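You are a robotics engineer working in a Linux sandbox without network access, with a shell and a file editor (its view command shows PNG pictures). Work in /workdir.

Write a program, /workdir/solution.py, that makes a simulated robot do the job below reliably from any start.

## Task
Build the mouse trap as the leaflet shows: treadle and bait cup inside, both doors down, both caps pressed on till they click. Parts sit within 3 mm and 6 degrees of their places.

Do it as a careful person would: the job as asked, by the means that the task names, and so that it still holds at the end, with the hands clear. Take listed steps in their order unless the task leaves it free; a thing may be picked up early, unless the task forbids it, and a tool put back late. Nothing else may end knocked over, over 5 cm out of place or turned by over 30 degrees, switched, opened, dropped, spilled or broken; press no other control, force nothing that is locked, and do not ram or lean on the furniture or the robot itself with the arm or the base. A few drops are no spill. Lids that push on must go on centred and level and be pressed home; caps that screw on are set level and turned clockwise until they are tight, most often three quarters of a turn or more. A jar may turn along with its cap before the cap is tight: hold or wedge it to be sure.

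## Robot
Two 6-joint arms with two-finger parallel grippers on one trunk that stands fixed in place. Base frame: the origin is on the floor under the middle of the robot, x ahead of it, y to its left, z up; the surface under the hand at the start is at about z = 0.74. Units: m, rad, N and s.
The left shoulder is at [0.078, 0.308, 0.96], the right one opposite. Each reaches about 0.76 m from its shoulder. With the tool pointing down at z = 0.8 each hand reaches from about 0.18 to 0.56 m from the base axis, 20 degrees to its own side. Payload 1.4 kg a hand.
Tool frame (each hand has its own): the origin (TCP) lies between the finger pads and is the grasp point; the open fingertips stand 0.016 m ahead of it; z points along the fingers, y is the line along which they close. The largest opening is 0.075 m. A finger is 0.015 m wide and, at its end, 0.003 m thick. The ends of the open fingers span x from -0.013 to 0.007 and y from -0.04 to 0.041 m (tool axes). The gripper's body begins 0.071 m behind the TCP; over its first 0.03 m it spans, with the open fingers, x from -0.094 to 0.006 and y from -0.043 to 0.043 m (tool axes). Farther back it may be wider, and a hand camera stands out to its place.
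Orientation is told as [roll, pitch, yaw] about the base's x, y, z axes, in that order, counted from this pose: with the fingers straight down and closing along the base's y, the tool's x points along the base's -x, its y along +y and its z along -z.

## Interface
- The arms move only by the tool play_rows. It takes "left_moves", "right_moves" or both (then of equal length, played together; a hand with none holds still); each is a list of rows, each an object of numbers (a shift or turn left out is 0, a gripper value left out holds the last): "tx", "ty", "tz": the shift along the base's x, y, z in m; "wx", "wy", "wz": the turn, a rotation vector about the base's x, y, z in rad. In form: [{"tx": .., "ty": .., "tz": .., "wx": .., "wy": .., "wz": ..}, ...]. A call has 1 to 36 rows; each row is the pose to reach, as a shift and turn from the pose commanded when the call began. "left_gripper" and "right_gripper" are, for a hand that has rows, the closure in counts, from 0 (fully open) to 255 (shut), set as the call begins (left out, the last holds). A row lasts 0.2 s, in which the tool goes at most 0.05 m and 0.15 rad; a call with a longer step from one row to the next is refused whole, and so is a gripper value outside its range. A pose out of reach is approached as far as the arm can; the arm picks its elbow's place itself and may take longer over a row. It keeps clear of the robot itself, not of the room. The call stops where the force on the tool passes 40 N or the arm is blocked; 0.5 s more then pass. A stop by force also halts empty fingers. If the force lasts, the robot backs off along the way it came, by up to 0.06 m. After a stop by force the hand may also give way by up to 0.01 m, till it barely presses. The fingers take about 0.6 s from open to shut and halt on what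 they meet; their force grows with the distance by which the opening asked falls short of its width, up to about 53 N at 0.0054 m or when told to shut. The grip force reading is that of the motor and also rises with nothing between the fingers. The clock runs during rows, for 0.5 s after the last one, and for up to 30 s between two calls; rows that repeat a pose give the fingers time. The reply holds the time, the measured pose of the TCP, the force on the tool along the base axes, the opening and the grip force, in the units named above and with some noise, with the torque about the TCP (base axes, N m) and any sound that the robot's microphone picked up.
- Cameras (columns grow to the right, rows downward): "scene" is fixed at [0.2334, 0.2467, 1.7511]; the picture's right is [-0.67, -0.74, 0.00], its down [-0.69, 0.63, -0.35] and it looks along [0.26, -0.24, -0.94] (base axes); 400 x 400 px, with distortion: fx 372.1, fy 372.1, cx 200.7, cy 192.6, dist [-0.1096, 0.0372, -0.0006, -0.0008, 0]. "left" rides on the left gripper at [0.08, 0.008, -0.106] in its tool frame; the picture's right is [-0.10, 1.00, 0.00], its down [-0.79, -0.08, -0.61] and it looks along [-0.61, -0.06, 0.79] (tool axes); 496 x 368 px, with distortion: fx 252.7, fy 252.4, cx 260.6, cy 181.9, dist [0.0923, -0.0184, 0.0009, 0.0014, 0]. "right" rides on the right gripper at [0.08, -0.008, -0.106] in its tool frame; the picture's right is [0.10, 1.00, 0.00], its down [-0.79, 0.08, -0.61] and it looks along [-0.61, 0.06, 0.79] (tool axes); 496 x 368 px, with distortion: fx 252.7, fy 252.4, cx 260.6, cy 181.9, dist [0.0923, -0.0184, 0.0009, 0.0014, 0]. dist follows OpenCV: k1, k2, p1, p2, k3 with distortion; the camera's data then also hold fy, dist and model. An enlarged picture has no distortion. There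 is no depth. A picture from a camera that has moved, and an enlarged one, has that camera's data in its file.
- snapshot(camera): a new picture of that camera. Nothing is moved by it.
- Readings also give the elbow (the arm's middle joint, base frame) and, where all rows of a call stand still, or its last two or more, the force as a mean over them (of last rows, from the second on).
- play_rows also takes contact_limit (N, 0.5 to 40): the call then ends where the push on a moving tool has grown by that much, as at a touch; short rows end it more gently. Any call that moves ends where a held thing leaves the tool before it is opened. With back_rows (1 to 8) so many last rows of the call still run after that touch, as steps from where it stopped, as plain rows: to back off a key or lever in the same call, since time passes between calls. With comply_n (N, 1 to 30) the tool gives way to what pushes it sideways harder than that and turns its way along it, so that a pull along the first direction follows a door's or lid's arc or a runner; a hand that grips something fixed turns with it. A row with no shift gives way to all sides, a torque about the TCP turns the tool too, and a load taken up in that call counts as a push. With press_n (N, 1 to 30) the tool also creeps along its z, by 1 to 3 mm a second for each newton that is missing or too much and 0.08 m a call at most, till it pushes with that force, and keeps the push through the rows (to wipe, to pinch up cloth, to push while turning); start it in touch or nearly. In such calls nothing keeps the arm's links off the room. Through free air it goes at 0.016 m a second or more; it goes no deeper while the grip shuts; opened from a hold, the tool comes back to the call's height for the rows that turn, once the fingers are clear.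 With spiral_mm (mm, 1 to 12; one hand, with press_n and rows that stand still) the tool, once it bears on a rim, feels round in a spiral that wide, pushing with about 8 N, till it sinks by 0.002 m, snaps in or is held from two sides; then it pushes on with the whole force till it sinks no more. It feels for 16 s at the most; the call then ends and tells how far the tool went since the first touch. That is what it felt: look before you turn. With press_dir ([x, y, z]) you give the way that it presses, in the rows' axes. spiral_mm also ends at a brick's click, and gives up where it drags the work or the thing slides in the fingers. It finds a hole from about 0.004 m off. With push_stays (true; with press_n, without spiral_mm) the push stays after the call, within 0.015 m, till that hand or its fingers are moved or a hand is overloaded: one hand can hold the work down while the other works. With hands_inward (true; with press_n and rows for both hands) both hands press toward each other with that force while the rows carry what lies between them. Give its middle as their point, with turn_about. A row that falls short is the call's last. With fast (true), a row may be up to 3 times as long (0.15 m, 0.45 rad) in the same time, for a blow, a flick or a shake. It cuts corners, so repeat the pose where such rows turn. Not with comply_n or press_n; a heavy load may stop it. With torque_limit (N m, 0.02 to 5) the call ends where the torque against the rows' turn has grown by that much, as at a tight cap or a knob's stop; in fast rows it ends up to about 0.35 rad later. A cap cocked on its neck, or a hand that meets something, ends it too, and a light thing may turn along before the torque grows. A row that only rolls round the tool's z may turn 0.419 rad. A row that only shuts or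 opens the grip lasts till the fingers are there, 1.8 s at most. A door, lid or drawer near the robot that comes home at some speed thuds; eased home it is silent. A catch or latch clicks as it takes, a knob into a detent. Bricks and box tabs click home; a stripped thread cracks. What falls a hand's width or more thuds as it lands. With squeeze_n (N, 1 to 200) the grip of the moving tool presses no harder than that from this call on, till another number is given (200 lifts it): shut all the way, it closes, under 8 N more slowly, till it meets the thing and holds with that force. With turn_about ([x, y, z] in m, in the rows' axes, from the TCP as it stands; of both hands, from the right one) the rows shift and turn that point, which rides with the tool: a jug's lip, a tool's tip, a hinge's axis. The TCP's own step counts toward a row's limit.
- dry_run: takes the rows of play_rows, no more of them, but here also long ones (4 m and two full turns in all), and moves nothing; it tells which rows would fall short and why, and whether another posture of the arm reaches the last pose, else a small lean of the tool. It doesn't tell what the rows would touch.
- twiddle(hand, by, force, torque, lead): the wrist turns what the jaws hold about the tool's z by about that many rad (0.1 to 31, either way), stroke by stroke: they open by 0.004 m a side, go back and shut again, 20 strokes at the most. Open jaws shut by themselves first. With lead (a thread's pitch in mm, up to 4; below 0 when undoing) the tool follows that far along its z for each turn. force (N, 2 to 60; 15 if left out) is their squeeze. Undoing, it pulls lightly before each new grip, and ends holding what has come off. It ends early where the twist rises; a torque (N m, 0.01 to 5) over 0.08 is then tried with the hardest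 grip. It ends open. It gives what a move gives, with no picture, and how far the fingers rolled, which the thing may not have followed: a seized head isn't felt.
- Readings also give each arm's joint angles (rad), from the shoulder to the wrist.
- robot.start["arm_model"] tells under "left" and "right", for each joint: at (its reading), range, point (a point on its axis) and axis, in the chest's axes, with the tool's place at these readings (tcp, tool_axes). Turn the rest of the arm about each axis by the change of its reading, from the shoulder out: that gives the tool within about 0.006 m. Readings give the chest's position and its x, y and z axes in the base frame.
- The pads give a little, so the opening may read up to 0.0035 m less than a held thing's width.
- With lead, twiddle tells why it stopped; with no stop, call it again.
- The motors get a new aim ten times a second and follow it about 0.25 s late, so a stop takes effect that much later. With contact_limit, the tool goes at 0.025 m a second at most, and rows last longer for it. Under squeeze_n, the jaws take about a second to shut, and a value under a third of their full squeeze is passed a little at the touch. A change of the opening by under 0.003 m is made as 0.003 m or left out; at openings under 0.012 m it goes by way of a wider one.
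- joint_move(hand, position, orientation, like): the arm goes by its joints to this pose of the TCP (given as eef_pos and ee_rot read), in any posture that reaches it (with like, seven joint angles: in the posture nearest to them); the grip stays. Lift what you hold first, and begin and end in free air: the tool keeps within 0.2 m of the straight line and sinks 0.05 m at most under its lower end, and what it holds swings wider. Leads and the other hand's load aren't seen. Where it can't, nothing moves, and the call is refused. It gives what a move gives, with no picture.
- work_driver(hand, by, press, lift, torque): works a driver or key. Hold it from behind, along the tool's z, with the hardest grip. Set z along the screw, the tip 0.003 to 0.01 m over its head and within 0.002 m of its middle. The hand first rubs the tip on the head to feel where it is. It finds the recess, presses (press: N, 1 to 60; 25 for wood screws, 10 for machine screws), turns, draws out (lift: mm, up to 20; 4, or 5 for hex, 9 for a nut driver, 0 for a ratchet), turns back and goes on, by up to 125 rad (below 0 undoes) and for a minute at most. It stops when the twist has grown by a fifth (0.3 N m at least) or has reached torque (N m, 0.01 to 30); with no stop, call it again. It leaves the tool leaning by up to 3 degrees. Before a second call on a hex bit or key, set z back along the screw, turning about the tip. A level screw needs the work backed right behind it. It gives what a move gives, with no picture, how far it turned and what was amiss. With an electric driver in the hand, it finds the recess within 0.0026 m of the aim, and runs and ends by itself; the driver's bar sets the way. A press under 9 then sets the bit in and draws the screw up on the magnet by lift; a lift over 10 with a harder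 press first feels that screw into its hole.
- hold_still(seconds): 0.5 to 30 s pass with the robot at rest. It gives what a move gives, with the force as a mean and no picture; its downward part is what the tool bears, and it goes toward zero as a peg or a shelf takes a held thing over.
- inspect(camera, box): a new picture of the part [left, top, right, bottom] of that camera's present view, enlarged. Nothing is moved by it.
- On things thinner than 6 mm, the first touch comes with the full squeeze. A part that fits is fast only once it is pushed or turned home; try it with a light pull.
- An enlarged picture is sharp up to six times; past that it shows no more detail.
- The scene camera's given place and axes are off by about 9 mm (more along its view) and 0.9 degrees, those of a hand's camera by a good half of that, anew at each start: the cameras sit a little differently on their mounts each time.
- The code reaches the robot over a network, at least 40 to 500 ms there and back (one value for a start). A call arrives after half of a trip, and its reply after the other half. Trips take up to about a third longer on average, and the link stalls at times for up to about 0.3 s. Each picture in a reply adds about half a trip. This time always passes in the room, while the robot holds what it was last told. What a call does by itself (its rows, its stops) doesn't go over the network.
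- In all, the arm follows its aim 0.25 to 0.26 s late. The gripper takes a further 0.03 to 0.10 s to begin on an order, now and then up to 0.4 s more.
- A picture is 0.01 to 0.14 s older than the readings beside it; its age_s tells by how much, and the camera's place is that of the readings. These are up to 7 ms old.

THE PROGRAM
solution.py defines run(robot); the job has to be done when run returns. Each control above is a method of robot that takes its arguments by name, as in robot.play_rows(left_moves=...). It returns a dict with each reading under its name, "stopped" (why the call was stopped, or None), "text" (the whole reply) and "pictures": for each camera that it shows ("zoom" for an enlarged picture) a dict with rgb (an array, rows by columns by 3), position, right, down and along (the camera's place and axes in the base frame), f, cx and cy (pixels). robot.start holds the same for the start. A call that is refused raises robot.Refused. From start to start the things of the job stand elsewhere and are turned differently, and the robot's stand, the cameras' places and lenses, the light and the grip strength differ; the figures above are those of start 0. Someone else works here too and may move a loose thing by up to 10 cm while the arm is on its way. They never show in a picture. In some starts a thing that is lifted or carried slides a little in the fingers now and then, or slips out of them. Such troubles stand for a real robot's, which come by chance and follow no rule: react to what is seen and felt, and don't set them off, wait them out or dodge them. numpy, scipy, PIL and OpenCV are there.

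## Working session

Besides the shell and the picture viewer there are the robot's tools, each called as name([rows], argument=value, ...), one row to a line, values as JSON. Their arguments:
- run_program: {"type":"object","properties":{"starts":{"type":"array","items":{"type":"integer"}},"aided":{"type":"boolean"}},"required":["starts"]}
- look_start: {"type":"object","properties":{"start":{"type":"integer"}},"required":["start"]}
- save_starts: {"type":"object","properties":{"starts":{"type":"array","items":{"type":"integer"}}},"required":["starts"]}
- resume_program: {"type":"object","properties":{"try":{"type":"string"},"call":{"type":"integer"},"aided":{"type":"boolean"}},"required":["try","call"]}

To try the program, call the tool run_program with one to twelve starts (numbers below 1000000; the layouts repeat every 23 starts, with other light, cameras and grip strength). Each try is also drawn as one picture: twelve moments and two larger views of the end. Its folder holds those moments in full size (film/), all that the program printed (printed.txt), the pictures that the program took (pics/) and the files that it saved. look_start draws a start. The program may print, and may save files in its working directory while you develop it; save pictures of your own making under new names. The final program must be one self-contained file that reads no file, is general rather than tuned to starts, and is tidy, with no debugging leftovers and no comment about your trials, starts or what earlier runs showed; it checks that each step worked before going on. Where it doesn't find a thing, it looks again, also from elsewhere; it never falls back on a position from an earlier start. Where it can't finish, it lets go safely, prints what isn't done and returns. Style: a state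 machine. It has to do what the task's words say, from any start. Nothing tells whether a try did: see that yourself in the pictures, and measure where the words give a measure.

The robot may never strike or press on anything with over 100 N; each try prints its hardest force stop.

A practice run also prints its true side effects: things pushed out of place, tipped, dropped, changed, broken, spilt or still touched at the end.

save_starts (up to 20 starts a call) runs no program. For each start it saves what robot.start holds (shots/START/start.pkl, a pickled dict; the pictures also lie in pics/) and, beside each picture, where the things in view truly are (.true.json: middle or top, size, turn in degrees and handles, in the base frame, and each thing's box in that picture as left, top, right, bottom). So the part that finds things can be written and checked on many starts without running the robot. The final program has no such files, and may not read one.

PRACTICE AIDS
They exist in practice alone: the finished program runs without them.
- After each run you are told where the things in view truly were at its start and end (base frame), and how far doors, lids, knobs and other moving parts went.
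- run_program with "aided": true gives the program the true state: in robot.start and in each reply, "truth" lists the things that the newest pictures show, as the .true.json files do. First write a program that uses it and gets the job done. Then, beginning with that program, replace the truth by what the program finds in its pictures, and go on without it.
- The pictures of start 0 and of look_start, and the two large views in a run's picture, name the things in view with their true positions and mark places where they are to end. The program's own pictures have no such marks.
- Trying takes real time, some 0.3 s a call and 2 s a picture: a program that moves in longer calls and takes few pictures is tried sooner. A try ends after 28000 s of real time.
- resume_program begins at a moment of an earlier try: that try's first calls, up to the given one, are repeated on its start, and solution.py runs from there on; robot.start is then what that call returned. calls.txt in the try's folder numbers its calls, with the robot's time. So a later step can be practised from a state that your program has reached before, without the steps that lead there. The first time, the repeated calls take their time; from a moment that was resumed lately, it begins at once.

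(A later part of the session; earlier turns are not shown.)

```bash
cd /workdir; cat src/d_rig.py src/e_kinds.py
```

```text
# ---------------------------------------------------------------- calibration

def camera_mount(name):
    s = SIDE[name]
    u, _, vt = np.linalg.svd([[-0.0975 * s, -0.787, -0.6092], [0.9952, -0.0771 * s, -0.0596 * s], [0, -0.6121, 0.7908]])
    return pose(u @ vt, (0.08, 0.008 * s, -0.106))


class Calibration:
    """A Kalman filter over each arm's joint offsets, sag and camera mount, the scene camera and the board."""
    ARM, SCENE, BOARD = {"left": 0, "right": 18}, slice(36, 42), slice(42, 48)
    PLAY = np.array([2.5, 1.5, 1.5, 2.0, 2.0, 2.0]) * 1e-3

    def __init__(self, scene):
        arm = np.r_[[0.04] * 6, 0, 0.002, 0.003, 0.006, 0.015, 0, 4 * MM, 4 * MM, 6 * MM, [0.5 * DEG] * 3]
        self.P = np.diag(np.r_[arm, arm, 7 * MM, 7 * MM, 12 * MM, [0.8 * DEG] * 3, np.zeros(6)] ** 2)
        self.x = np.zeros(48)
        self.x[[7, 8, 9, 10]] = self.x[[25, 26, 27, 28]] = 0.001, 0.003, 0.008, 0.025
        self.given = {"scene": scene, "board": np.eye(4), **{name: camera_mount(name) for name in SIDE}}

    def offsets(self, name):
        return self.x[self.ARM[name]:][:6]

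    def error(self, name, q):
        return self.offsets(name) + self.x[self.ARM[name]:][6:12] * gravity_load(name, q)

    def mount(self, name):
        return self.given[name] @ exp6(self.x[self.ARM[name]:][12:18])

    def scene(self):
        return self.given["scene"] @ exp6(self.x[self.SCENE])

    def board(self):
        return self.given["board"] @ exp6(self.x[self.BOARD])

    def set_board(self, T, doubt):
        self.given["board"] = T
        self.x[self.BOARD] = self.P[self.BOARD] = self.P[:, self.BOARD] = 0
        self.loosen_board(doubt)

    def loosen_board(self, doubt):
        self.P[self.BOARD, self.BOARD] += np.diag(np.array([1, 1, 0, 0, 0, 8]) * doubt) ** 2

    def expect(self, measure, name=None):
        """A pose that follows from the state, how it changes with the state, and its covariance."""
        T, J = measure(), np.zeros((6, 48))
        for k in np.flatnonzero(np.diag(self.P)):
            self.x[k] += 1e-6
            D = inv(T) @ measure()
            self.x[k] -= 1e-6
            J[:, k] = D[[0, 1, 2, 2, 0, 1], [3, 3, 3, 1, 2, 0]] / 1e-6
        S = J @ self.P @ J.T + np.linalg.inv(belief(0.15, 0.05))
        if name:
            play = J[:, self.ARM[name]:][:, :6] * self.PLAY
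            S += play @ play.T
        return T, J, S

    def absorb(self, expected, match):
        """Takes in a fit that was made with the expected pose and covariance as its prior."""
        T, J, S = expected
        gain = self.P @ J.T @ np.linalg.inv(S)
        self.x += gain @ log6(inv(T) @ match.T)
        self.P -= gain @ (S - np.linalg.inv(match.information)) @ gain.T
        self.P = (self.P + self.P.T) / 2


# ---------------------------------------------------------------- one arm

OPEN, STEP = 75 * MM, 4.5 * MM
PAD = shift(-1.5 * MM, 0, 8 * MM)
REST = np.array([0, -0.5, 2.1, 1.25, np.pi / 2, 0])
STIFFNESS = np.array([400, 450, 300, 40, 40, 40])


def in_fingers(hold, mm, degrees):
    """Prior for a held thing: the pads fix it, but for a shift in their plane and a turn in it."""
    to_pad = carried(inv(PAD) @ hold)
    return to_pad.T @ belief((mm, 0.3, mm), (0.8, degrees, 0.8)) @ to_pad


class Trouble(Exception):
    """Something keeps the present step from going on."""


class Hand:
    """An arm with its gripper and camera.

    q is the joint angles as read, and aim is where the joints come to rest, on average, under the present command.
    load is the thing in the fingers, hold its pose in the tool frame, and held the mean and prior for measuring that.
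    heard is what the microphone has picked up since the load was taken.
    """

    def __init__(self, robot, name, calibration):
        self.robot, self.name, self.calibration = robot, name, calibration
        self.lens = View(robot.start["pictures"][name])
        self.load = self.hold = self.held = self.gripped = None
        self.heard = ""
        self.read(robot.start)
        self.aim, self.looks = self.joints(), 0

    def read(self, reply):
        self.q = np.delete(reply[self.name + "_joint angles"], 2)
        self.width = reply[self.name + "_width"]
        self.heard += str(reply.get("heard", ""))

    def dropped(self):
        return bool(self.load) and self.width < self.gripped / 2

    def bodies(self):
        """The gripper and its load, each as shape and pose in the tool frame."""
        return [(gripper_shape(self.width), np.eye(4))] + ([(self.load.shape, self.hold)] if self.load else [])

    def joints(self):
        return self.q + self.calibration.error(self.name, self.q)

    def tool(self):
        return forward(self.name, self.joints())

    def mount(self):
        return self.calibration.mount(self.name)

    def camera(self):
        return self.tool() @ self.mount()

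    def aimed(self):
        return forward(self.name, self.aim)

    def as_read(self, q):
        """The tool pose that the robot reads when its joints truly stand at q."""
        return forward(self.name, q - self.calibration.error(self.name, q - self.calibration.error(self.name, q)))

    def allows(self, q):
        return within_limits(q, 0.1, 0.75) & within_limits(q - self.calibration.offsets(self.name), 0.1, 0.6)

    def strain(self, T):
        """How awkward tool poses are for this arm; infinite where it cannot take them."""
        q = inverse(self.name, T)
        cost = ((np.maximum(1.3 - q[..., 2], 0) / 0.55) ** 2 + 0.5 * (q[..., 3] / 1.45) ** 8
                + 0.5 * (q[..., 4] - np.pi / 2) ** 2 + 0.7 * (q[..., 5] / 1.95) ** 6)
        return np.where(self.allows(q) & (T[..., 2, 2] < -0.3), cost, np.inf)

    def solve(self, T):
        q = inverse(self.name, T)
        if not within_limits(q - self.calibration.offsets(self.name), 0.02, 0.48):
            raise Trouble("a pose is out of reach")
        return q

    def play(self, aims, **options):
        """Aims at these joint angles, one row for each; tells whether all rows were played."""
        for k in range(0, len(aims), 36):
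            start, rows = self.as_read(self.aim), []
            for T in map(self.as_read, aims[k:k + 36]):
                step = np.r_[T[:3, 3] - start[:3, 3], Rotation.from_matrix(T[:3, :3] @ start[:3, :3].T).as_rotvec()]
                rows.append(dict(zip(("tx", "ty", "tz", "wx", "wy", "wz"), step.tolist())))
            reply = self.robot.play_rows(**{self.name + "_moves": rows}, **options)
            self.read(reply)
            whole = not reply["stopped"] and "as far as the arm can" not in reply["text"]
            self.aim = aims[k:k + 36][-1] if whole else self.joints()
            if self.dropped():
                raise Trouble(f"the {self.load.kind.name} has slipped out of the fingers")
            if not whole:
                return False
        return True

    def steps(self, way, stride, start=None):
        """The way through these joint angles, cut into rows that go no farther than stride."""
        if not np.isfinite(way).all():
            raise Trouble("a pose is out of reach")
        rows = [self.aim if start is None else start]
        for q in way:
            poses = forward(self.name, np.linspace(rows[-1], q, 7))
            longest = max(max(d / stride, a / min(0.12, 5 * stride)) for d, a in map(gap, poses, poses[1:]))
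            rows += list(np.linspace(rows[-1], q, int(6 * longest) + 2)[1:])
        return rows[1:]

    def go(self, rows):
        if not self.play(rows):
            raise Trouble("the arm was stopped")

    def travel(self, way, stride):
        self.aim, self.looks = self.joints(), 0
        self.go(self.steps(way, stride))

    def rise(self, height, onward=()):
        """Goes slowly straight up, then briskly along the onward joint angles."""
        heights = np.linspace(0, max(height, MM), int(max(height, 0) / (10 * MM)) + 2)[1:]
        rows = self.steps([inverse(self.name, shift(z=z) @ self.aimed()) for z in heights], 0.006)
        self.go(rows + self.steps(onward, 0.02, rows[-1]))

    def settle(self, T, via=()):
        """Comes to T from a little above, each joint always from the same side, so that friction acts alike."""
        if len(via):
            self.aim, self.looks = self.joints(), 0
        q = self.solve(T)
        up = 3 * (q - inverse(self.name, shift(z=-5 * MM) @ T))
        back = np.where(np.abs(up) > 0.016, up, np.where(up < -0.003, -0.016, 0.016))
        self.go(self.steps([*via, q + back], 0.015) + [q + back * k / 3 for k in (3, 2, 1, 0)])

    def reckon(self, moved, free=True):
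        """Takes in a look that showed the work moved by so much. In free air it also tells where the arm rests."""
        aim = moved @ self.aimed()
        if free:
            self.looks = 1 if gap(aim, self.tool())[0] > 3 * MM else min(self.looks + 1, 3)
            aim = blend(aim, self.tool(), 1 / self.looks)
        q = inverse(self.name, aim)
        self.aim = q if np.isfinite(q).all() else self.joints()

    def descend(self, T):
        """Goes straight down onto T in short steps till something holds it up; returns how far above T it ends."""
        height = max(self.aimed()[2, 3] - T[2, 3], 0)
        for z in np.linspace(height, 0, int(height / STEP) + 2):
            rows = self.steps([self.solve(shift(z=z) @ T)], STEP)
            if not self.play(rows + rows[-1:]) or self.tool()[2, 3] - T[2, 3] - z > STEP:
                break
        return self.tool()[2, 3] - T[2, 3]

    def glide(self, T):
        self.go(self.steps([self.solve(blend(self.aimed(), T, share)) for share in (0.33, 0.67, 1, 1)], STEP))

    def press(self, T, force):
        """Pushes straight down from tool pose T: each joint is aimed past it by what its spring then has to bear."""
        q = self.solve(T)
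        heights = (forward(self.name, np.vstack([q, q + 1e-5 * np.eye(6)])) @ PAD)[:, 2, 3]
        rows = self.steps([q - force * (heights[1:] - heights[0]) / 1e-5 / STIFFNESS], 0.003)
        return self.play(rows + rows[-1:] * 2)

    def relax(self):
        """Takes back the part of the command that only presses on something."""
        self.play(self.steps([self.joints()], 0.003))

    def grip(self, width, squeeze=200):
        counts = round(255 * (1 - np.clip(width, 0, OPEN) / OPEN))
        self.play([self.aim] * 7, squeeze_n=squeeze, **{self.name + "_gripper": counts})

    def take(self, thing, hold):
        self.load, self.gripped, self.heard, thing.stand, thing.quality = thing, self.width, "", None, 0.0
        self.trust(hold, 1.2, 0.7)

    def trust(self, hold, mm, degrees):
        self.hold, self.held = hold, (hold, in_fingers(hold, mm, degrees))

    def picture(self, points=None, margin=0):
        """A picture that frames these world points with a margin in pixels, or else the whole view."""
        size = self.lens.size
        middle, span = size / 2, size
        if points is not None:
            uv = np.clip(self.lens.pixels(apply(inv(self.camera()), points)), 0, size)
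            span = size * np.clip(((np.ptp(uv, axis=0) + 2 * margin) / size).max(), 0.42, 1)
            middle = np.clip((uv.min(0) + uv.max(0)) / 2, span / 2, size - span / 2)
        box = np.r_[middle - span / 2, middle + span / 2].round().astype(int).tolist()
        return View(self.robot.inspect(camera=self.name, box=box)["pictures"]["zoom"])


# ---------------------------------------------------------------- the things of the job

LEANS = (-36, -15, 0, 12, 24, 36, 46, 54, 62)
HALF_TURN = turn(2, np.pi)


class Grip:
    """A way to hold a spot of that width. G is the tool's pose in the thing's frame; cost tells how awkward it is.

    after is the grip that it becomes when the closing fingers turn the thing into line with them.
    """

    def __init__(self, G, width, cost=0.0, after=None):
        self.G, self.width, self.cost, self.after = G, width, cost, after or self


def grips(point, yaws, width, cost=0.0, leans=LEANS):
    """Grips from above. point is (x, y, height of the fingertips); lengths in mm, angles in degrees."""
    found = []
    for yaw in yaws:
        for lean in leans:
            G = tool_pose(np.array(point) * MM, yaw * DEG, lean * DEG) @ inv(PAD)
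            tips = apply(G, gripper_shape(0).corners[0])[:, 2].min()
            found.append(Grip(shift(z=point[2] * MM - tips) @ G, width * MM, cost + ((lean - 8) / 40) ** 2))
    return found


def skewed(straight, tilts=(), twists=(), follows=True):
    """These grips and, for more reach, the same tilted sideways or twisted about the upright by so many degrees."""
    found = list(straight)
    for grip in straight:
        frame = flat(*(grip.G @ PAD)[:3, 3], np.arctan2(-grip.G[0, 1], grip.G[1, 1]))
        for axis, angle in [(0, tilt) for tilt in tilts] + [(2, twist) for twist in twists]:
            found += [Grip(frame @ turn(axis, sign * angle * DEG) @ inv(frame) @ grip.G, grip.width,
                           grip.cost + 0.8 + angle / 30, grip if follows or axis else None) for sign in (-1, 1)]
    return found


def pinched(kind, T):
    """Grips from above on a fallen thing, each across a level axis about which it can be turned upright."""
    up, found = T[2, :3], []
    for point, axis, width in kind.pinches:
        axis = unit(np.cross(Z, up)) if kind.round and abs(up[2]) < 0.97 else axis
        for y in (axis, -axis) if abs(axis @ up) < 0.6 else ():
            x = unit(np.cross(y, up))
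            for lean in (-36, -31, -24, -12, 5, 24, 36, 43, 49):
                G = pose(np.c_[x, y, np.cross(x, y)], np.array(point) * MM) @ tool_pose((0, 0, 0), 0, lean * DEG) @ inv(PAD)
                sunk = max(TABLE_Z + 1.5 * MM - lowest(gripper_shape((width + 20) * MM, False), T @ G), 0)
                if sunk < 8 * MM:
                    found.append(Grip(shift(*sunk * up) @ G, width * MM, 80 * sunk + 2 * (axis @ up) ** 2))
    return found


@lru_cache(maxsize=None)
def snug(shape, grip, way):
    """The least opening at which the gripper comes off a thing that it holds by this grip, going that way."""
    poses = [shift(*np.multiply(way, distance)) @ grip.G for distance in (0, 0.007, 0.016)]
    for opening in np.arange(grip.width + 2 * MM, OPEN, 3 * MM):
        if all(apart(gripper_shape(opening), G, shape, np.eye(4), -0.5 * MM) for G in poses):
            return opening - 2 * MM
    return np.inf


class Look:
    """Redness, blueness and lightness against the table's, their spread, and the solids that have this colour.

    A highlight takes the colour up to the share gloss of the way to white.
    """

    def __init__(self, colour, spread, gloss=0.0, solids=slice(None)):
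        self.colour, self.spread, self.gloss, self.solids = np.float32(colour), np.float32(spread), gloss, solids


class Kind:
    """A sort of thing. It is the same folds times in a turn, and its origin rests that many mm above the table.

    holds are its grips when it stands. pinches, each a point, an axis and a width in mm, serve when it has fallen.
    """

    def __init__(self, name, shape, folds=1, look=None, holds=(), pinches=(), rest=0.0, squeeze=200, berth=4.0):
        self.name, self.shape, self.folds, self.look, self.grips, self.pinches = name, shape, folds, look, holds, pinches
        self.rest, self.squeeze, self.berth = TABLE_Z + rest * MM, squeeze, berth * MM
        self.turns, self.round = turn(2, np.arange(folds) * 2 * np.pi / folds), folds > 2
        self.patch = shape.corners[look.solids] if look else None

    def stands(self, T):
        return T[2, 2] > 0.985 and abs(T[2, 3] - self.rest) < 5 * MM

    def levelled(self, T):
        return flat(*T[:2, 3], self.rest, yaw_of(T))

    def at_rest(self, T):
        """A measured pose without the errors that the table rules out."""
        if self.stands(T):
            return self.levelled(T)
        return laid(self.shape, T) if lowest(self.shape, T) < TABLE_Z + 3 * MM else T

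    def like(self, T, other):
        """Pose T in the like turn that is nearest to another pose."""
        return min(T @ self.turns, key=lambda turned: gap(turned, other)[1])


FRAME = Kind("robot's frame", frame_shape(), berth=18)
RACK = Kind("door rack", rack_shape())
LEAFLET = Kind("leaflet", leaflet_shape(), 1, Look((-0.2, 0.22, 0.6), (0.06, 0.1, 0.25), 0, slice(1)), berth=15)
BOARD = Kind("board", board_shape(), 1, Look((-0.08, -0.03, 0.44), (0.06, 0.09, 0.15), 0.5, slice(1)),
             [grip for y in (-POST_Y, POST_Y) for grip in grips((0, y, 42), range(0, 360, 30), 6, 0, (5, 30, 50))],
             rest=BOARD_TOP, berth=2.5)
DOOR = Kind("door", door_shape(), 2, Look((0.72, 0.1, -0.15), (0.2, 0.2, 0.35), 0.4, slice(1, 2)),
            grips((0, 0, 86), [90], 12, 0.9) + grips((0, 0, 89.7), [0], 39.2),
            [((0, 0, z), Y, 39.2) for z in (99, 101.5)], rest=6)
GUIDE = Kind("guide", guide_shape(), 2, Look((-0.8, -0.13, -0.5), (0.13, 0.15, 0.3), 0.8),
             skewed(grips((0, 0, 57), [90], 16) + grips((0, -22, 57), [90], 16, 0.5, LEANS[-3:]), [12], [25, 40]),
             [((0, -31.3, 40), Y, 10.2), ((0, 31.3, 40), Y, 10.2), ((0, 0, 68), X, 16)])
TREADLE = Kind("treadle", treadle_shape(), 1, Look((-0.09, -0.7, 0.3), (0.1, 0.22, 0.3), 0.4, slice(2)),
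               skewed(grips((1, 0, 10), [0, 180], 4) + grips((1, 0, 17), [0, 180], 4, 0.3, LEANS[-3:]), [], [25])
               + grips((1, 0, 10), [90, 270], 22, 0.3) + grips((1, 0, 17), [90, 270], 22, 0.6, LEANS[-3:]),
               [((0, 0, 4.7), X, 52), ((0, 0, 4.7), Y, 38)])
CUP = Kind("cup", cup_shape(), 24, Look((-0.5, 0.7, -0.4), (0.16, 0.18, 0.35), 0.4),
           grips((0, 0, 10), [0], 24), [((0, 0, 14), Y, 24)], squeeze=20)
TUNNEL = Kind("tunnel", tunnel_shape(), 2, Look((-0.19, 0.19, 0.04), (0.07, 0.08, 0.2), 0.3),
              skewed([grip for x in (-52, -35, -18, 18, 35) for grip in grips((x, 0, 36), [0], 56, (x / 60) ** 2)], [9, 17]),
              [((x, 0, 35), Y, 56) for x in (-50, 0, 50)])
HANDLE = Kind("handle", handle_shape(), 2, Look((-0.25, 0.26, 0.25), (0.07, 0.09, 0.25), 1, slice(1)),
              skewed(grips((0, 0, 21), [90], 12.9), [20, 35, 50], [25], follows=False) + grips((0, 0, 13), [0], 47.9, 0.6),
              [((0, 0, 22), Y, 47.9)])
CAP = Kind("cap", cap_shape(), 24, Look((-0.17, 0.19, -0.8), (0.08, 0.1, 0.3), 0.3),
           grips((0, 0, 2.5), [0], 15), [((0, 0, 11), Y, 15)])
PARTS = DOOR, GUIDE, TREADLE, CUP, TUNNEL, HANDLE, CAP


class Seat:
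    """A part's place on the board, in mm. The part is lined up gate mm above it, just clear of what it meets."""

    def __init__(self, kind, place, gate):
        self.kind, self.T, self.gate = kind, shift(*np.array(place) * MM), gate * MM

    def takes(self, local):
        """Whether a part at this pose on the board sits in the seat."""
        middle = shift(*self.kind.shape.points.mean(0))
        distance, angle = gap(local @ middle, self.kind.like(self.T, local) @ middle)
        return distance < 3 * MM and (np.arccos(min(local[2, 2], 1)) if self.kind.round else angle) < 5 * DEG


LEAFLET_STEPS = ([Seat(TREADLE, (FORK_X - AXLE_X, 0, 0), 12.5), Seat(CUP, (RING_X, 0, 0), 10.5)]
                 + [Seat(GUIDE, (x, 0, 0), 14.5) for x in (-GUIDE_X, GUIDE_X)]
                 + [Seat(TUNNEL, (0, 0, 0), GUIDE_TOP + 3.5)]
                 + [Seat(DOOR, (x, 0, 0), GUIDE_TOP + 3.5) for x in (-GUIDE_X, GUIDE_X)]
                 + [Seat(HANDLE, (0, 0, TUNNEL_TOP), POST_TOP - TUNNEL_TOP + 3.5)]
                 + [Seat(CAP, (0, y, TUNNEL_TOP + PLATE_TOP), 13.5) for y in (-POST_Y, POST_Y)])


class Thing:
    """A thing at world pose T. stand is the rack that holds it, and quality tells how well it last fitted."""

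    def __init__(self, kind, T):
        self.kind, self.shape, self.T, self.stand, self.quality = kind, kind.shape, T, None, 0.0
```

```bash
cd /workdir; cat src/f_find.py src/g_world.py
```

```text
# ---------------------------------------------------------------- finding things

GOOD_FIT = 0.45
FINE, COARSE = (5, 3.5, 2.5, 1.5, 1), (12, 10, 8, 6, 4, 2.5, 1.5, 1)
WOOD_SPREAD, WHITE = np.float32([0.06, 0.065, 0.28]), np.float32([-0.24, 0.27, 0.75])


def commonest_brown(colours):
    colours = colours[::len(colours) // 4000 + 1]
    trials = colours[::len(colours) // 80 + 1]
    alike = np.linalg.norm((trials[:, None] - colours) / WOOD_SPREAD, axis=2) < 1.2
    best = np.argmax(alike.sum(1) * np.clip(trials[:, 0] / 0.15, 0.05, 1))
    return np.median(colours[np.linalg.norm((colours - trials[best]) / WOOD_SPREAD, axis=1) < 2], axis=0)


class Table:
    """The rectangle round all of the table top that was seen. Its own x points away from the robot."""

    def __init__(self):
        self.start_anew()

    def start_anew(self):
        self.cells = np.zeros((0, 2), np.float32)

    def take_in(self, view, camera):
        x, y = np.mgrid[0:1.2:0.005, -1:1:0.005]
        points = apply(inv(camera), np.dstack([x, y, np.full(x.shape, TABLE_Z)]))
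        uv = view.pixels(points)
        colours, seen = sample(view.tints(1.0), uv), view.shows(uv) & (points[..., 2] > 0)
        wood = commonest_brown(colours[seen & (x > 0.25) & (np.hypot(x, y) < 0.8)])
        top = np.uint8(seen & (np.linalg.norm((colours - wood) / WOOD_SPREAD, axis=2) < 2.8))
        top = cv2.morphologyEx(top, cv2.MORPH_OPEN, np.ones((7, 7)))
        _, labels, stats, _ = cv2.connectedComponentsWithStats(cv2.dilate(top, np.ones((9, 9))))
        self.include(np.dstack([x, y])[(labels == 1 + np.argmax(stats[1:, 4])) & (top > 0)])

    def include(self, cells):
        self.cells = cv2.convexHull(np.float32(np.vstack([self.cells, cells])))[:, 0]
        yaws = np.arange(-90, 90) * DEG
        spans = np.ptp(self.cells @ [np.cos(yaws), np.sin(yaws)], axis=0)
        self.T = turn(2, yaws[np.argmin(spans * np.roll(spans, 90) + 0.01 * spans)])
        self.low, self.high = (self.cells @ self.T[:2, :2]).min(0), (self.cells @ self.T[:2, :2]).max(0)

    def inside(self, points):
        """How far points lie within the front edge, and within the other three, where walls stand."""
        u, v = np.moveaxis(points[..., :2] @ self.T[:2, :2], -1, 0)
        return u - self.low[0], np.minimum(self.high[0] - u, np.minimum(v - self.low[1], self.high[1] - v))


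def on_table(T, mm, degrees, slack=1.5):
    """Prior for a thing at world pose T that may be elsewhere on the table, but hardly above it or tilted."""
    upright = carried(pose(T[:3, :3]))
    return upright.T @ belief((mm, mm, slack), (0.4 * slack, 0.4 * slack, degrees)) @ upright


def loose(kind, T, mm, degrees):
    """Prior for a loose part that was last seen at world pose T."""
    spin = 0.5 if kind.round else degrees
    return on_table(T, mm, spin) if kind.stands(T) else belief(0.6 * mm, (degrees, degrees, spin))


class Sight:
    """A view of the table from a camera whose pose is known, to be searched for things.

    The known things are left out of the search. The bases are searched, but not taken for the table.
    """

    def __init__(self, view, camera, table, known=(), bases=()):
        self.view, self.camera, self.back, self.table = view, camera, inv(camera), table
        self.covered, self.screens, self.maps = view.blind.copy(), [], {}
        for thing in known:
            self.cover(thing.shape, thing.T)
        uv = np.dstack(np.meshgrid(*(np.arange(0, n, 4) for n in view.size)))
        ground = self.ground(uv, TABLE_Z)
        taken = sum((silhouette(view, base.shape.corners, self.back @ base.T) for base in bases), self.covered)
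        top = (np.minimum(*table.inside(ground)) > 0) & (taken[::4, ::4] == 0)
        self.wood = commonest_brown(view.tints(1.0)[::4, ::4][top]) if top.sum() > 50 else None
        self.scale = view.f / np.median(apply(self.back, ground[top])[:, 2]) if top.any() else view.f
        over = [np.minimum(*table.inside(self.ground(uv, TABLE_Z + z))) > -0.02 for z in (0, 0.09)]
        self.over = cv2.resize(np.uint8(over[0] | over[1]), view.size.tolist(), interpolation=cv2.INTER_NEAREST)

    def ground(self, uv, z):
        """Where the rays of these pixels come down to height z."""
        rays = self.view.rays(uv) @ self.camera[:3, :3].T
        return self.camera[:3, 3] + rays * (z - self.camera[2, 3]) / np.minimum(rays[..., 2:], -1e-3)

    def cover(self, shape, T):
        self.covered |= cv2.dilate(silhouette(self.view, shape.corners, self.back @ T), np.ones((3, 3)))
        self.screens.append((shape, self.back @ T, 0.5 * MM))

    def evidence(self, kind, gloss):
        """For each pixel: near 1 for the kind's colour, near -1 for the table's, 0 where something covers it."""
        if (kind, gloss) not in self.maps:
            colours = self.view.tints(round(2.5 * MM * self.scale) + 1 if kind is TUNNEL else 1.0) - self.wood
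            off, shine = ((colour - kind.look.colour) / kind.look.spread for colour in (colours, WHITE))
            if gloss:
                off -= np.clip(cv2.transform(off, shine[None]) / (shine @ shine), 0, gloss)[..., None] * shine
            own, wood = (np.exp(-0.5 * cv2.transform(d * d, np.ones((1, 3)))) for d in (off, colours / WOOD_SPREAD))
            self.maps[kind, gloss] = (own - wood - 0.004) / (own + wood + 0.012) * (kind is LEAFLET or self.over)
        return self.maps[kind, gloss] * (1 - self.covered)

    def shade(self, kind, T, evidence, reach):
        """Slides the kind's coloured patch over the evidence; returns its best score and the pose there."""
        C = apply(self.back @ T, np.vstack(kind.patch))
        uv = self.view.pixels(C)
        if C[:, 2].min() < 0.03 or np.ptp(uv, axis=0).max() > 2 * self.view.size[0]:
            return 0.0, T
        step = int(np.ptp(uv, axis=0).max() / 60) + 1
        low, size = uv.min(0).astype(int) - 3 * step, (np.ptp(uv, axis=0).astype(int) // step + 7) * step
        reach = (int(reach) // step + 1) * step
        mask, around = (cv2.resize(np.float32(image), None, fx=1 / step, fy=1 / step, interpolation=cv2.INTER_AREA)
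                        for image in (silhouette(self.view, kind.patch, self.back @ T, low, size),
                                      window(evidence, low - reach, low + size + reach)))
        rim = cv2.dilate(mask, np.ones((7, 7))) - cv2.dilate(mask, np.ones((3, 3)))
        score = (cv2.matchTemplate(around, mask / (mask.sum() + 1), cv2.TM_CCORR)
                 - cv2.matchTemplate(np.maximum(around, 0), 0.7 * rim / (rim.sum() + 1), cv2.TM_CCORR))
        _, best, _, at = cv2.minMaxLoc(score)
        return best, self.moved(T, apply(self.camera, C.mean(0)), step * np.array(at) - reach)

    def moved(self, T, point, offset):
        """Pose T slid over the table so that a point of it moves by offset in the picture."""
        return shift(*(self.ground(self.view.pixels(apply(self.back, point)) + offset, point[2]) - point)) @ T

    def spots(self, kind, evidence):
        """Patches of the kind's colour over the table, likeliest first: where they lie and their size in pixels."""
        corners, found = np.vstack(kind.patch), []
        _, _, stats, centres = cv2.connectedComponentsWithStats(cv2.dilate(np.uint8(evidence > 0.4), np.ones((3, 3))))
        for (x, y, w, h, area), centre in zip(stats[1:], centres[1:]):
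            if area < 25:
                continue
            place = self.ground(centre, kind.rest + corners[:, 2].mean())
            full = np.sort(np.ptp(corners, axis=0))[1:].prod() * (self.view.f / apply(self.back, place)[2]) ** 2
            if min(self.table.inside(place)) > -0.04 and area > 0.08 * full:
                mass = np.maximum(evidence[y:y + h, x:x + w], 0).sum()
                found.append((min(mass / full, 1) / max(area / full / 3, 1), place, max(w, h)))
        return [spot[1:] for spot in sorted(found, key=lambda spot: -spot[0])[:6]]

    def judge(self, kind, T, evidence):
        """Lays the kind's edges on the picture near pose T; returns how well edges and colour agree, and the pose."""
        view, shape = self.view, kind.shape
        offset, _ = slide(view, shape, self.back @ T, (3 * MM + 0.04 * shape.size) * self.scale + 2, self.screens, 1.5)
        T = self.moved(T, apply(T, shape.points.mean(0)), offset)
        match = fit([view], shape, self.back @ T, on_table(T, 5, 1 if kind.round else 6), self.screens, (4, 2.5, 1.5))
        T = self.camera @ match.T
        colour = self.shade(kind, T, evidence, 0)[0]
        return (match.quality * min(1, match.count / 12) + 0.5 * colour) * (colour > 0.1), T

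    def guesses(self, kind, place, extent, evidence):
        """The poses in which the kind's patch covers a spot best."""
        yaws = [0] if kind.round else np.arange(0, 360 / kind.folds, 10) * DEG
        if kind is LEAFLET:
            yaws = yaw_of(self.table.T) + np.arange(-130, -40, 10) * DEG
        reach, middle = max(extent / 2, 0.3 * kind.shape.size * self.scale), np.vstack(kind.patch).mean(0)
        tried = [self.shade(kind, flat(*place[:2], kind.rest, yaw) @ shift(*-middle[:2]), evidence, reach)
                 for yaw in yaws]
        scores = np.array([score for score, _ in tried])
        peaks = (scores >= np.maximum(np.roll(scores, 1), np.roll(scores, -1))) & (scores > max(0.08, scores.max() / 2))
        return [self.shade(kind, tried[k][1], evidence, reach / 3)[1] for k in np.argsort(-scores) if peaks[k]][:4]

    def bare(self, thing):
        """Whether the bare table shows where this thing should be."""
        kind = thing.kind
        if self.wood is None or not kind.stands(thing.T):
            return False
        evidence, T = self.evidence(kind, kind.look.gloss), thing.T
        return self.shade(kind, T, evidence, 0)[0] < -0.5 and self.shade(kind, T, evidence, 8 * MM * self.scale)[0] < 0

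    def search(self, kind):
        """The pose of the likeliest thing of this kind that is not yet covered, or None."""
        best = 0.76, None
        for gloss in sorted({0, kind.look.gloss}) if self.wood is not None else ():
            evidence = self.evidence(kind, gloss)
            for place, extent in self.spots(kind, evidence):
                judged = [self.judge(kind, T, evidence) for T in self.guesses(kind, place, extent, evidence)]
                best = max([best] + judged, key=lambda one: one[0])
                if best[0] > 1.0:
                    return best[1]
        return best[1]


def attitudes(kind):
    """Turns in which a fallen thing may lie: on each of the largest faces round it, or leaning in any way."""
    if kind.round:
        ups = turn(1, np.arange(0, 181, 15) * DEG)[:, :3, 2]
    else:
        hull = ConvexHull(kind.shape.hull)
        a, b, c = np.moveaxis(hull.points[hull.simplices], 1, 0)
        height, angle = np.linspace(-0.98, 0.98, 56), np.arange(56) * 2.4
        ups = []
        for up in [Z, *-hull.equations[np.argsort(-np.linalg.norm(np.cross(b - a, c - a), axis=1))[:20], :3],
                   *np.c_[np.cos(angle), np.sin(angle), np.tan(np.arcsin(height))] * np.sqrt(1 - height ** 2)[:, None]]:
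            if all((kind.turns[:, :3, :3] @ up @ other).max() < 0.985 for other in ups):
                ups.append(up)
    step = np.clip(0.02 / kind.shape.size, 12 * DEG, 20 * DEG)
    return [turn(2, yaw) @ pose(Rotation.align_vectors([Z], [up])[0].as_matrix())
            for up in ups for yaw in np.arange(0, 2 * np.pi, step)]


class Hunt:
    """Searches several close sights at once for a part that may lie in any way, on the table or on the board."""

    def __init__(self, kind, sights, things):
        self.kind, self.sights, self.middle = kind, sights, np.vstack(kind.patch).mean(0)
        self.evidence = [(sight.evidence(kind, 0) + sight.evidence(kind, kind.look.gloss)) / 2 for sight in sights]
        self.views = [sight.view.placed(sight.camera) for sight in sights]
        self.screens = [(thing.shape, thing.T, 0.5 * MM) for thing in things]
        self.scale = np.mean([sight.scale for sight in sights])

    def spots(self, near):
        """Points round near at which the kind's colour shows in all sights."""
        grid = np.mgrid[-0.16:0.16:0.004, -0.16:0.16:0.004, 0.004:0.11:0.004].T.reshape(-1, 80, 3) + [*near[:2], TABLE_Z]
        size, votes = np.linalg.norm(np.ptp(np.vstack(self.kind.patch), axis=0)), 0
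        for sight, evidence in zip(self.sights, self.evidence):
            uv = sight.view.pixels(apply(sight.back, grid))
            colour = cv2.GaussianBlur(np.maximum(evidence, 0), (0, 0), 0.2 * size * self.scale)
            votes = votes + np.sqrt(sample(colour, uv)) * sight.view.shows(uv)
        while votes.max() > 0.25 * len(self.sights):
            spot = grid.reshape(-1, 3)[np.argmax(votes)]
            votes[np.linalg.norm(grid - spot, axis=2) < 0.6 * size + 0.015] = 0
            yield spot

    def shaded(self, T, reach):
        """How well the kind's patch can cover its colour within reach of pose T, and the pose at which it does."""
        spot, A, b, total = apply(T, self.middle), 0.02 * np.eye(3), np.zeros(3), 0
        for sight, evidence in zip(self.sights, self.evidence):
            score, moved = sight.shade(self.kind, T, evidence, reach * self.scale)
            point = apply(moved, self.middle)
            ray = unit(point - sight.camera[:3, 3])
            across = max(score, 0) * (np.eye(3) - np.outer(ray, ray))
            A, b, total = A + across, b + across @ (point - spot), total + score
        T = shift(*np.linalg.solve(A, b)) @ T
        return total / len(self.sights), max(T, laid(self.kind.shape, T), key=lambda T: T[2, 3])

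    def promise(self, T):
        return np.mean([slide(view, self.kind.shape, T, 4 * MM * self.scale, self.screens, 3.0)[1] for view in self.views])

    def judged(self, T):
        """The merit of the fit that begins at pose T, its quality and its pose."""
        kind, shape = self.kind, self.kind.shape
        prior = belief(8, (15, 15, 0.5 if kind.round else 15))
        for widths in (16, 11, 8), (6, 4, 3):
            T = fit(self.views, shape, T, prior, self.screens, widths).T
        matches = [fit([view], shape, T, belief(1.2, 1), self.screens, FINE[1:]) for view in self.views]
        count, agree = np.sum([(match.count, match.count * match.quality) for match in matches], axis=0)
        colour = self.shaded(T, 0)[0]
        likely = colour > 0.1 and count > 30 and lowest(shape, T) > TABLE_Z - 4 * MM
        return likely * (agree - 0.35 * count) * (0.5 + colour), agree / max(count, 1), T

    def search(self, near, likely=()):
        """The pose of the part, or None. The likely poses are tried besides those that the colours suggest."""
        best = max([(0, 0, None)] + [self.judged(T) for T in likely], key=lambda one: one[0])
        for _, spot in zip(range(3), self.spots(near)):
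            tried = [self.shaded(shift(*spot) @ R @ shift(*-self.middle), 0.25 * self.kind.shape.size)
                     for R in attitudes(self.kind)]
            tried = sorted(tried, key=lambda one: -one[0])[:len(tried) if self.kind is DOOR else 300]
            tried = sorted(tried, key=lambda one: -one[0] - 2 * self.promise(one[1]))[:40]
            best = max([best] + [self.judged(T) for _, T in tried], key=lambda one: one[0])
            if best[1] > GOOD_FIT + 0.15:
                break
        return best[2] if best[1] > GOOD_FIT + 0.05 else None


def blind_arm(view, camera, name, q):
    """Marks where an arm stands in another camera's view."""
    gripper = silhouette(view, gripper_shape(OPEN).corners, inv(camera) @ forward(name, q))
    view.blind |= cv2.dilate(gripper, np.ones((15, 15)))
    for centre, radius in zip(apply(inv(camera), balls(name, q)), RADII[:ARM_BALLS]):
        if centre[2] > radius:
            size = radius * view.f * np.linalg.norm(centre) / centre[2] ** 2
            cv2.circle(view.blind, np.rint(view.pixels(centre)).astype(int).tolist(), int(size), 1, -1)


# ---------------------------------------------------------------- what stands where

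SAFE_Z = TABLE_Z + 0.11
TUCKED = np.array([-0.15, 1.75, 1.2])
BARE_HAND = [(gripper_shape(OPEN), np.eye(4))]


def clears_table(gripper, T):
    """Whether the fingers are above the table, and the camera well above it."""
    return lowest(gripper, T) > TABLE_Z + MM and apply(T, gripper.corners[-1])[:, 2].min() > TABLE_Z + 0.008


def arms_apart(name, q, other, other_q):
    distances = np.linalg.norm(balls(name, q)[..., None, :] - balls(other, other_q), axis=-1)
    return (distances - RADII - RADII[:, None]).min() > 0.025


class World:
    """The table and all that is known to stand on it.

    built maps each filled seat to its part's pose on the board, whose shape takes the part in. lost are parts that
    may have fallen, at their last known poses. missed are sightings that proved false, and ghosts did so twice.
    """

    def __init__(self):
        self.table, self.frame, self.board = Table(), Thing(FRAME, np.eye(4)), None
        self.things, self.built, self.lost, self.missed, self.ghosts = [self.frame], {}, [], [], []

    def of(self, *kinds):
        return [thing for thing in self.things if thing.kind in kinds]

    def open_seats(self):
        return [seat for seat in LEAFLET_STEPS if seat not in self.built]

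    def missing(self):
        """The kinds of the parts that are still needed and not found, once for each part."""
        wanted = [seat.kind for seat in self.open_seats()]
        return [kind for kind in PARTS for _ in range(wanted.count(kind) - len(self.of(kind)))]

    def add(self, kind, T):
        thing = Thing(kind, T)
        self.things.append(thing)
        if kind is DOOR and kind.stands(T):
            thing.stand = self.add(RACK, T)
        if kind in PARTS:
            self.table.include(T[:2, 3] + 0.08 * unit(T[:2, 3]))
        return thing

    def move(self, thing, T):
        for one in filter(None, (thing, thing.stand)):
            one.T = T

    def forget(self, thing):
        self.things = [one for one in self.things if one not in (thing, thing.stand)]

    def lose(self, thing):
        self.forget(thing)
        self.lost.append(thing)

    def miss(self, thing):
        """Takes in that a part is not where it was seen."""
        if not thing.kind.stands(thing.T):
            return self.lose(thing)
        self.forget(thing)
        again = any(one.kind is thing.kind and gap(one.T, thing.T)[0] < 0.015 for one in self.missed)
        (self.ghosts if again else self.missed).append(thing)

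    def assembly(self, without=None):
        parts = [(seat.kind.shape, T) for seat, T in self.built.items() if seat is not without]
        return joined([(BOARD.shape, np.eye(4))] + parts)

    def build_in(self, seat, local):
        self.built[seat] = seat.kind.like(seat.T, local)
        self.board.shape = self.assembly()

    def reopen(self, seat):
        self.lose(Thing(seat.kind, self.board.T @ self.built.pop(seat)))
        self.board.shape = self.assembly()

    def in_way(self, name, q, bodies, skip=(), margin=0.0):
        """The things that the arm at q comes too near to. bodies are (shape, pose in the tool frame), gripper first.

        The table and the walls count as the robot's frame, which cannot be moved either.
        """
        tool, centres, radii = forward(name, q), balls(name, q)[:ARM_BALLS], RADII[:ARM_BALLS] + margin
        bodies = [(shape, tool @ at) for shape, at in bodies]
        corners = np.vstack([apply(T, shape.hull) for shape, T in bodies])
        if (corners[:, 2].min() < TABLE_Z + margin or apply(tool, bodies[0][0].corners[-1])[:, 2].min() < TABLE_Z + 0.008
                or self.table.inside(corners)[1].min() < 0.02 + margin or (self.table.inside(centres)[1] < radii).any()):
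            return [self.frame]
        return [thing for thing in self.things if thing not in skip and (
            any(not apart(shape, T, thing.shape, thing.T, margin + thing.kind.berth) for shape, T in bodies)
            or thing is not self.frame and (thing.shape.distance(apply(inv(thing.T), centres)) < radii).any())]

    def route(self, hand, goal, other):
        """Joint angles to pass on a clear way from the arm's present ones to the goal, or None."""
        start, name, bodies = hand.joints(), hand.name, hand.bodies()
        skip, floor = [hand.load], SAFE_Z + 0.04 if self.missing() else SAFE_Z - 0.025
        ends = [forward(name, q) for q in (start, goal)]
        floor = min([floor] + [lowest(shape, T @ at) - 0.005 for shape, at in bodies for T in ends])
        close = set(self.in_way(name, start, bodies, skip))

        def clear(q):
            T = forward(name, q)
            gone, left = (np.linalg.norm(T[:3, 3] - end[:3, 3]) for end in ends)
            hit = set(self.in_way(name, q, bodies, skip, min(0.016, 0.2 * min(gone, left) - 0.003)))
            return (min(lowest(shape, T @ at) for shape, at in bodies) > floor
                    and arms_apart(name, q, other.name, other.joints()) and not (hit - close if gone < 0.06 else hit))

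        for share in (0, 0.1, 0.2, 0.4, 0.7, 1):
            way = np.array([start, start, goal, goal])
            way[1:3, 1:4] += share * (TUCKED - way[1:3, 1:4])
            if all(clear(q) for a, b in zip(way, way[1:])
                   for q in np.linspace(a, b, int((np.abs(b - a) * [2, 2, 2, 1, 1, 0.6]).max() / 0.1) + 2)[1:]):
                return way[1:] if share else way[3:]
        return None

    def room(self, shape, poses, others):
        """How far a shape at each of these poses stays from the others and from the table's edges, seen from above."""
        cell, corner = 0.004, np.array([-0.1, -1.0])
        cells = np.dstack(np.mgrid[:325, :500]) * cell + corner
        free = np.uint8(np.minimum(*self.table.inside(cells)) > 0.01)
        for other in others:
            for corners in other.shape.corners:
                ij = np.int32(np.rint((apply(other.T, corners)[:, :2] - corner) / cell))
                cv2.fillConvexPoly(free, cv2.convexHull(ij[:, ::-1].copy()), 0)
        distance = cv2.distanceTransform(free, cv2.DIST_L2, 5) * cell
        counts = ((shape.high - shape.low) / 0.02).astype(int) + 2
        points = np.stack(np.meshgrid(*map(np.linspace, shape.low, shape.high, counts))).reshape(3, -1)
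        ij = np.rint((poses[:, :2, :3] @ points + poses[:, :2, 3:] - corner[:, None]) / cell).astype(int)
        return distance[ij[:, 0].clip(0, 324), ij[:, 1].clip(0, 499)].min(1)
```

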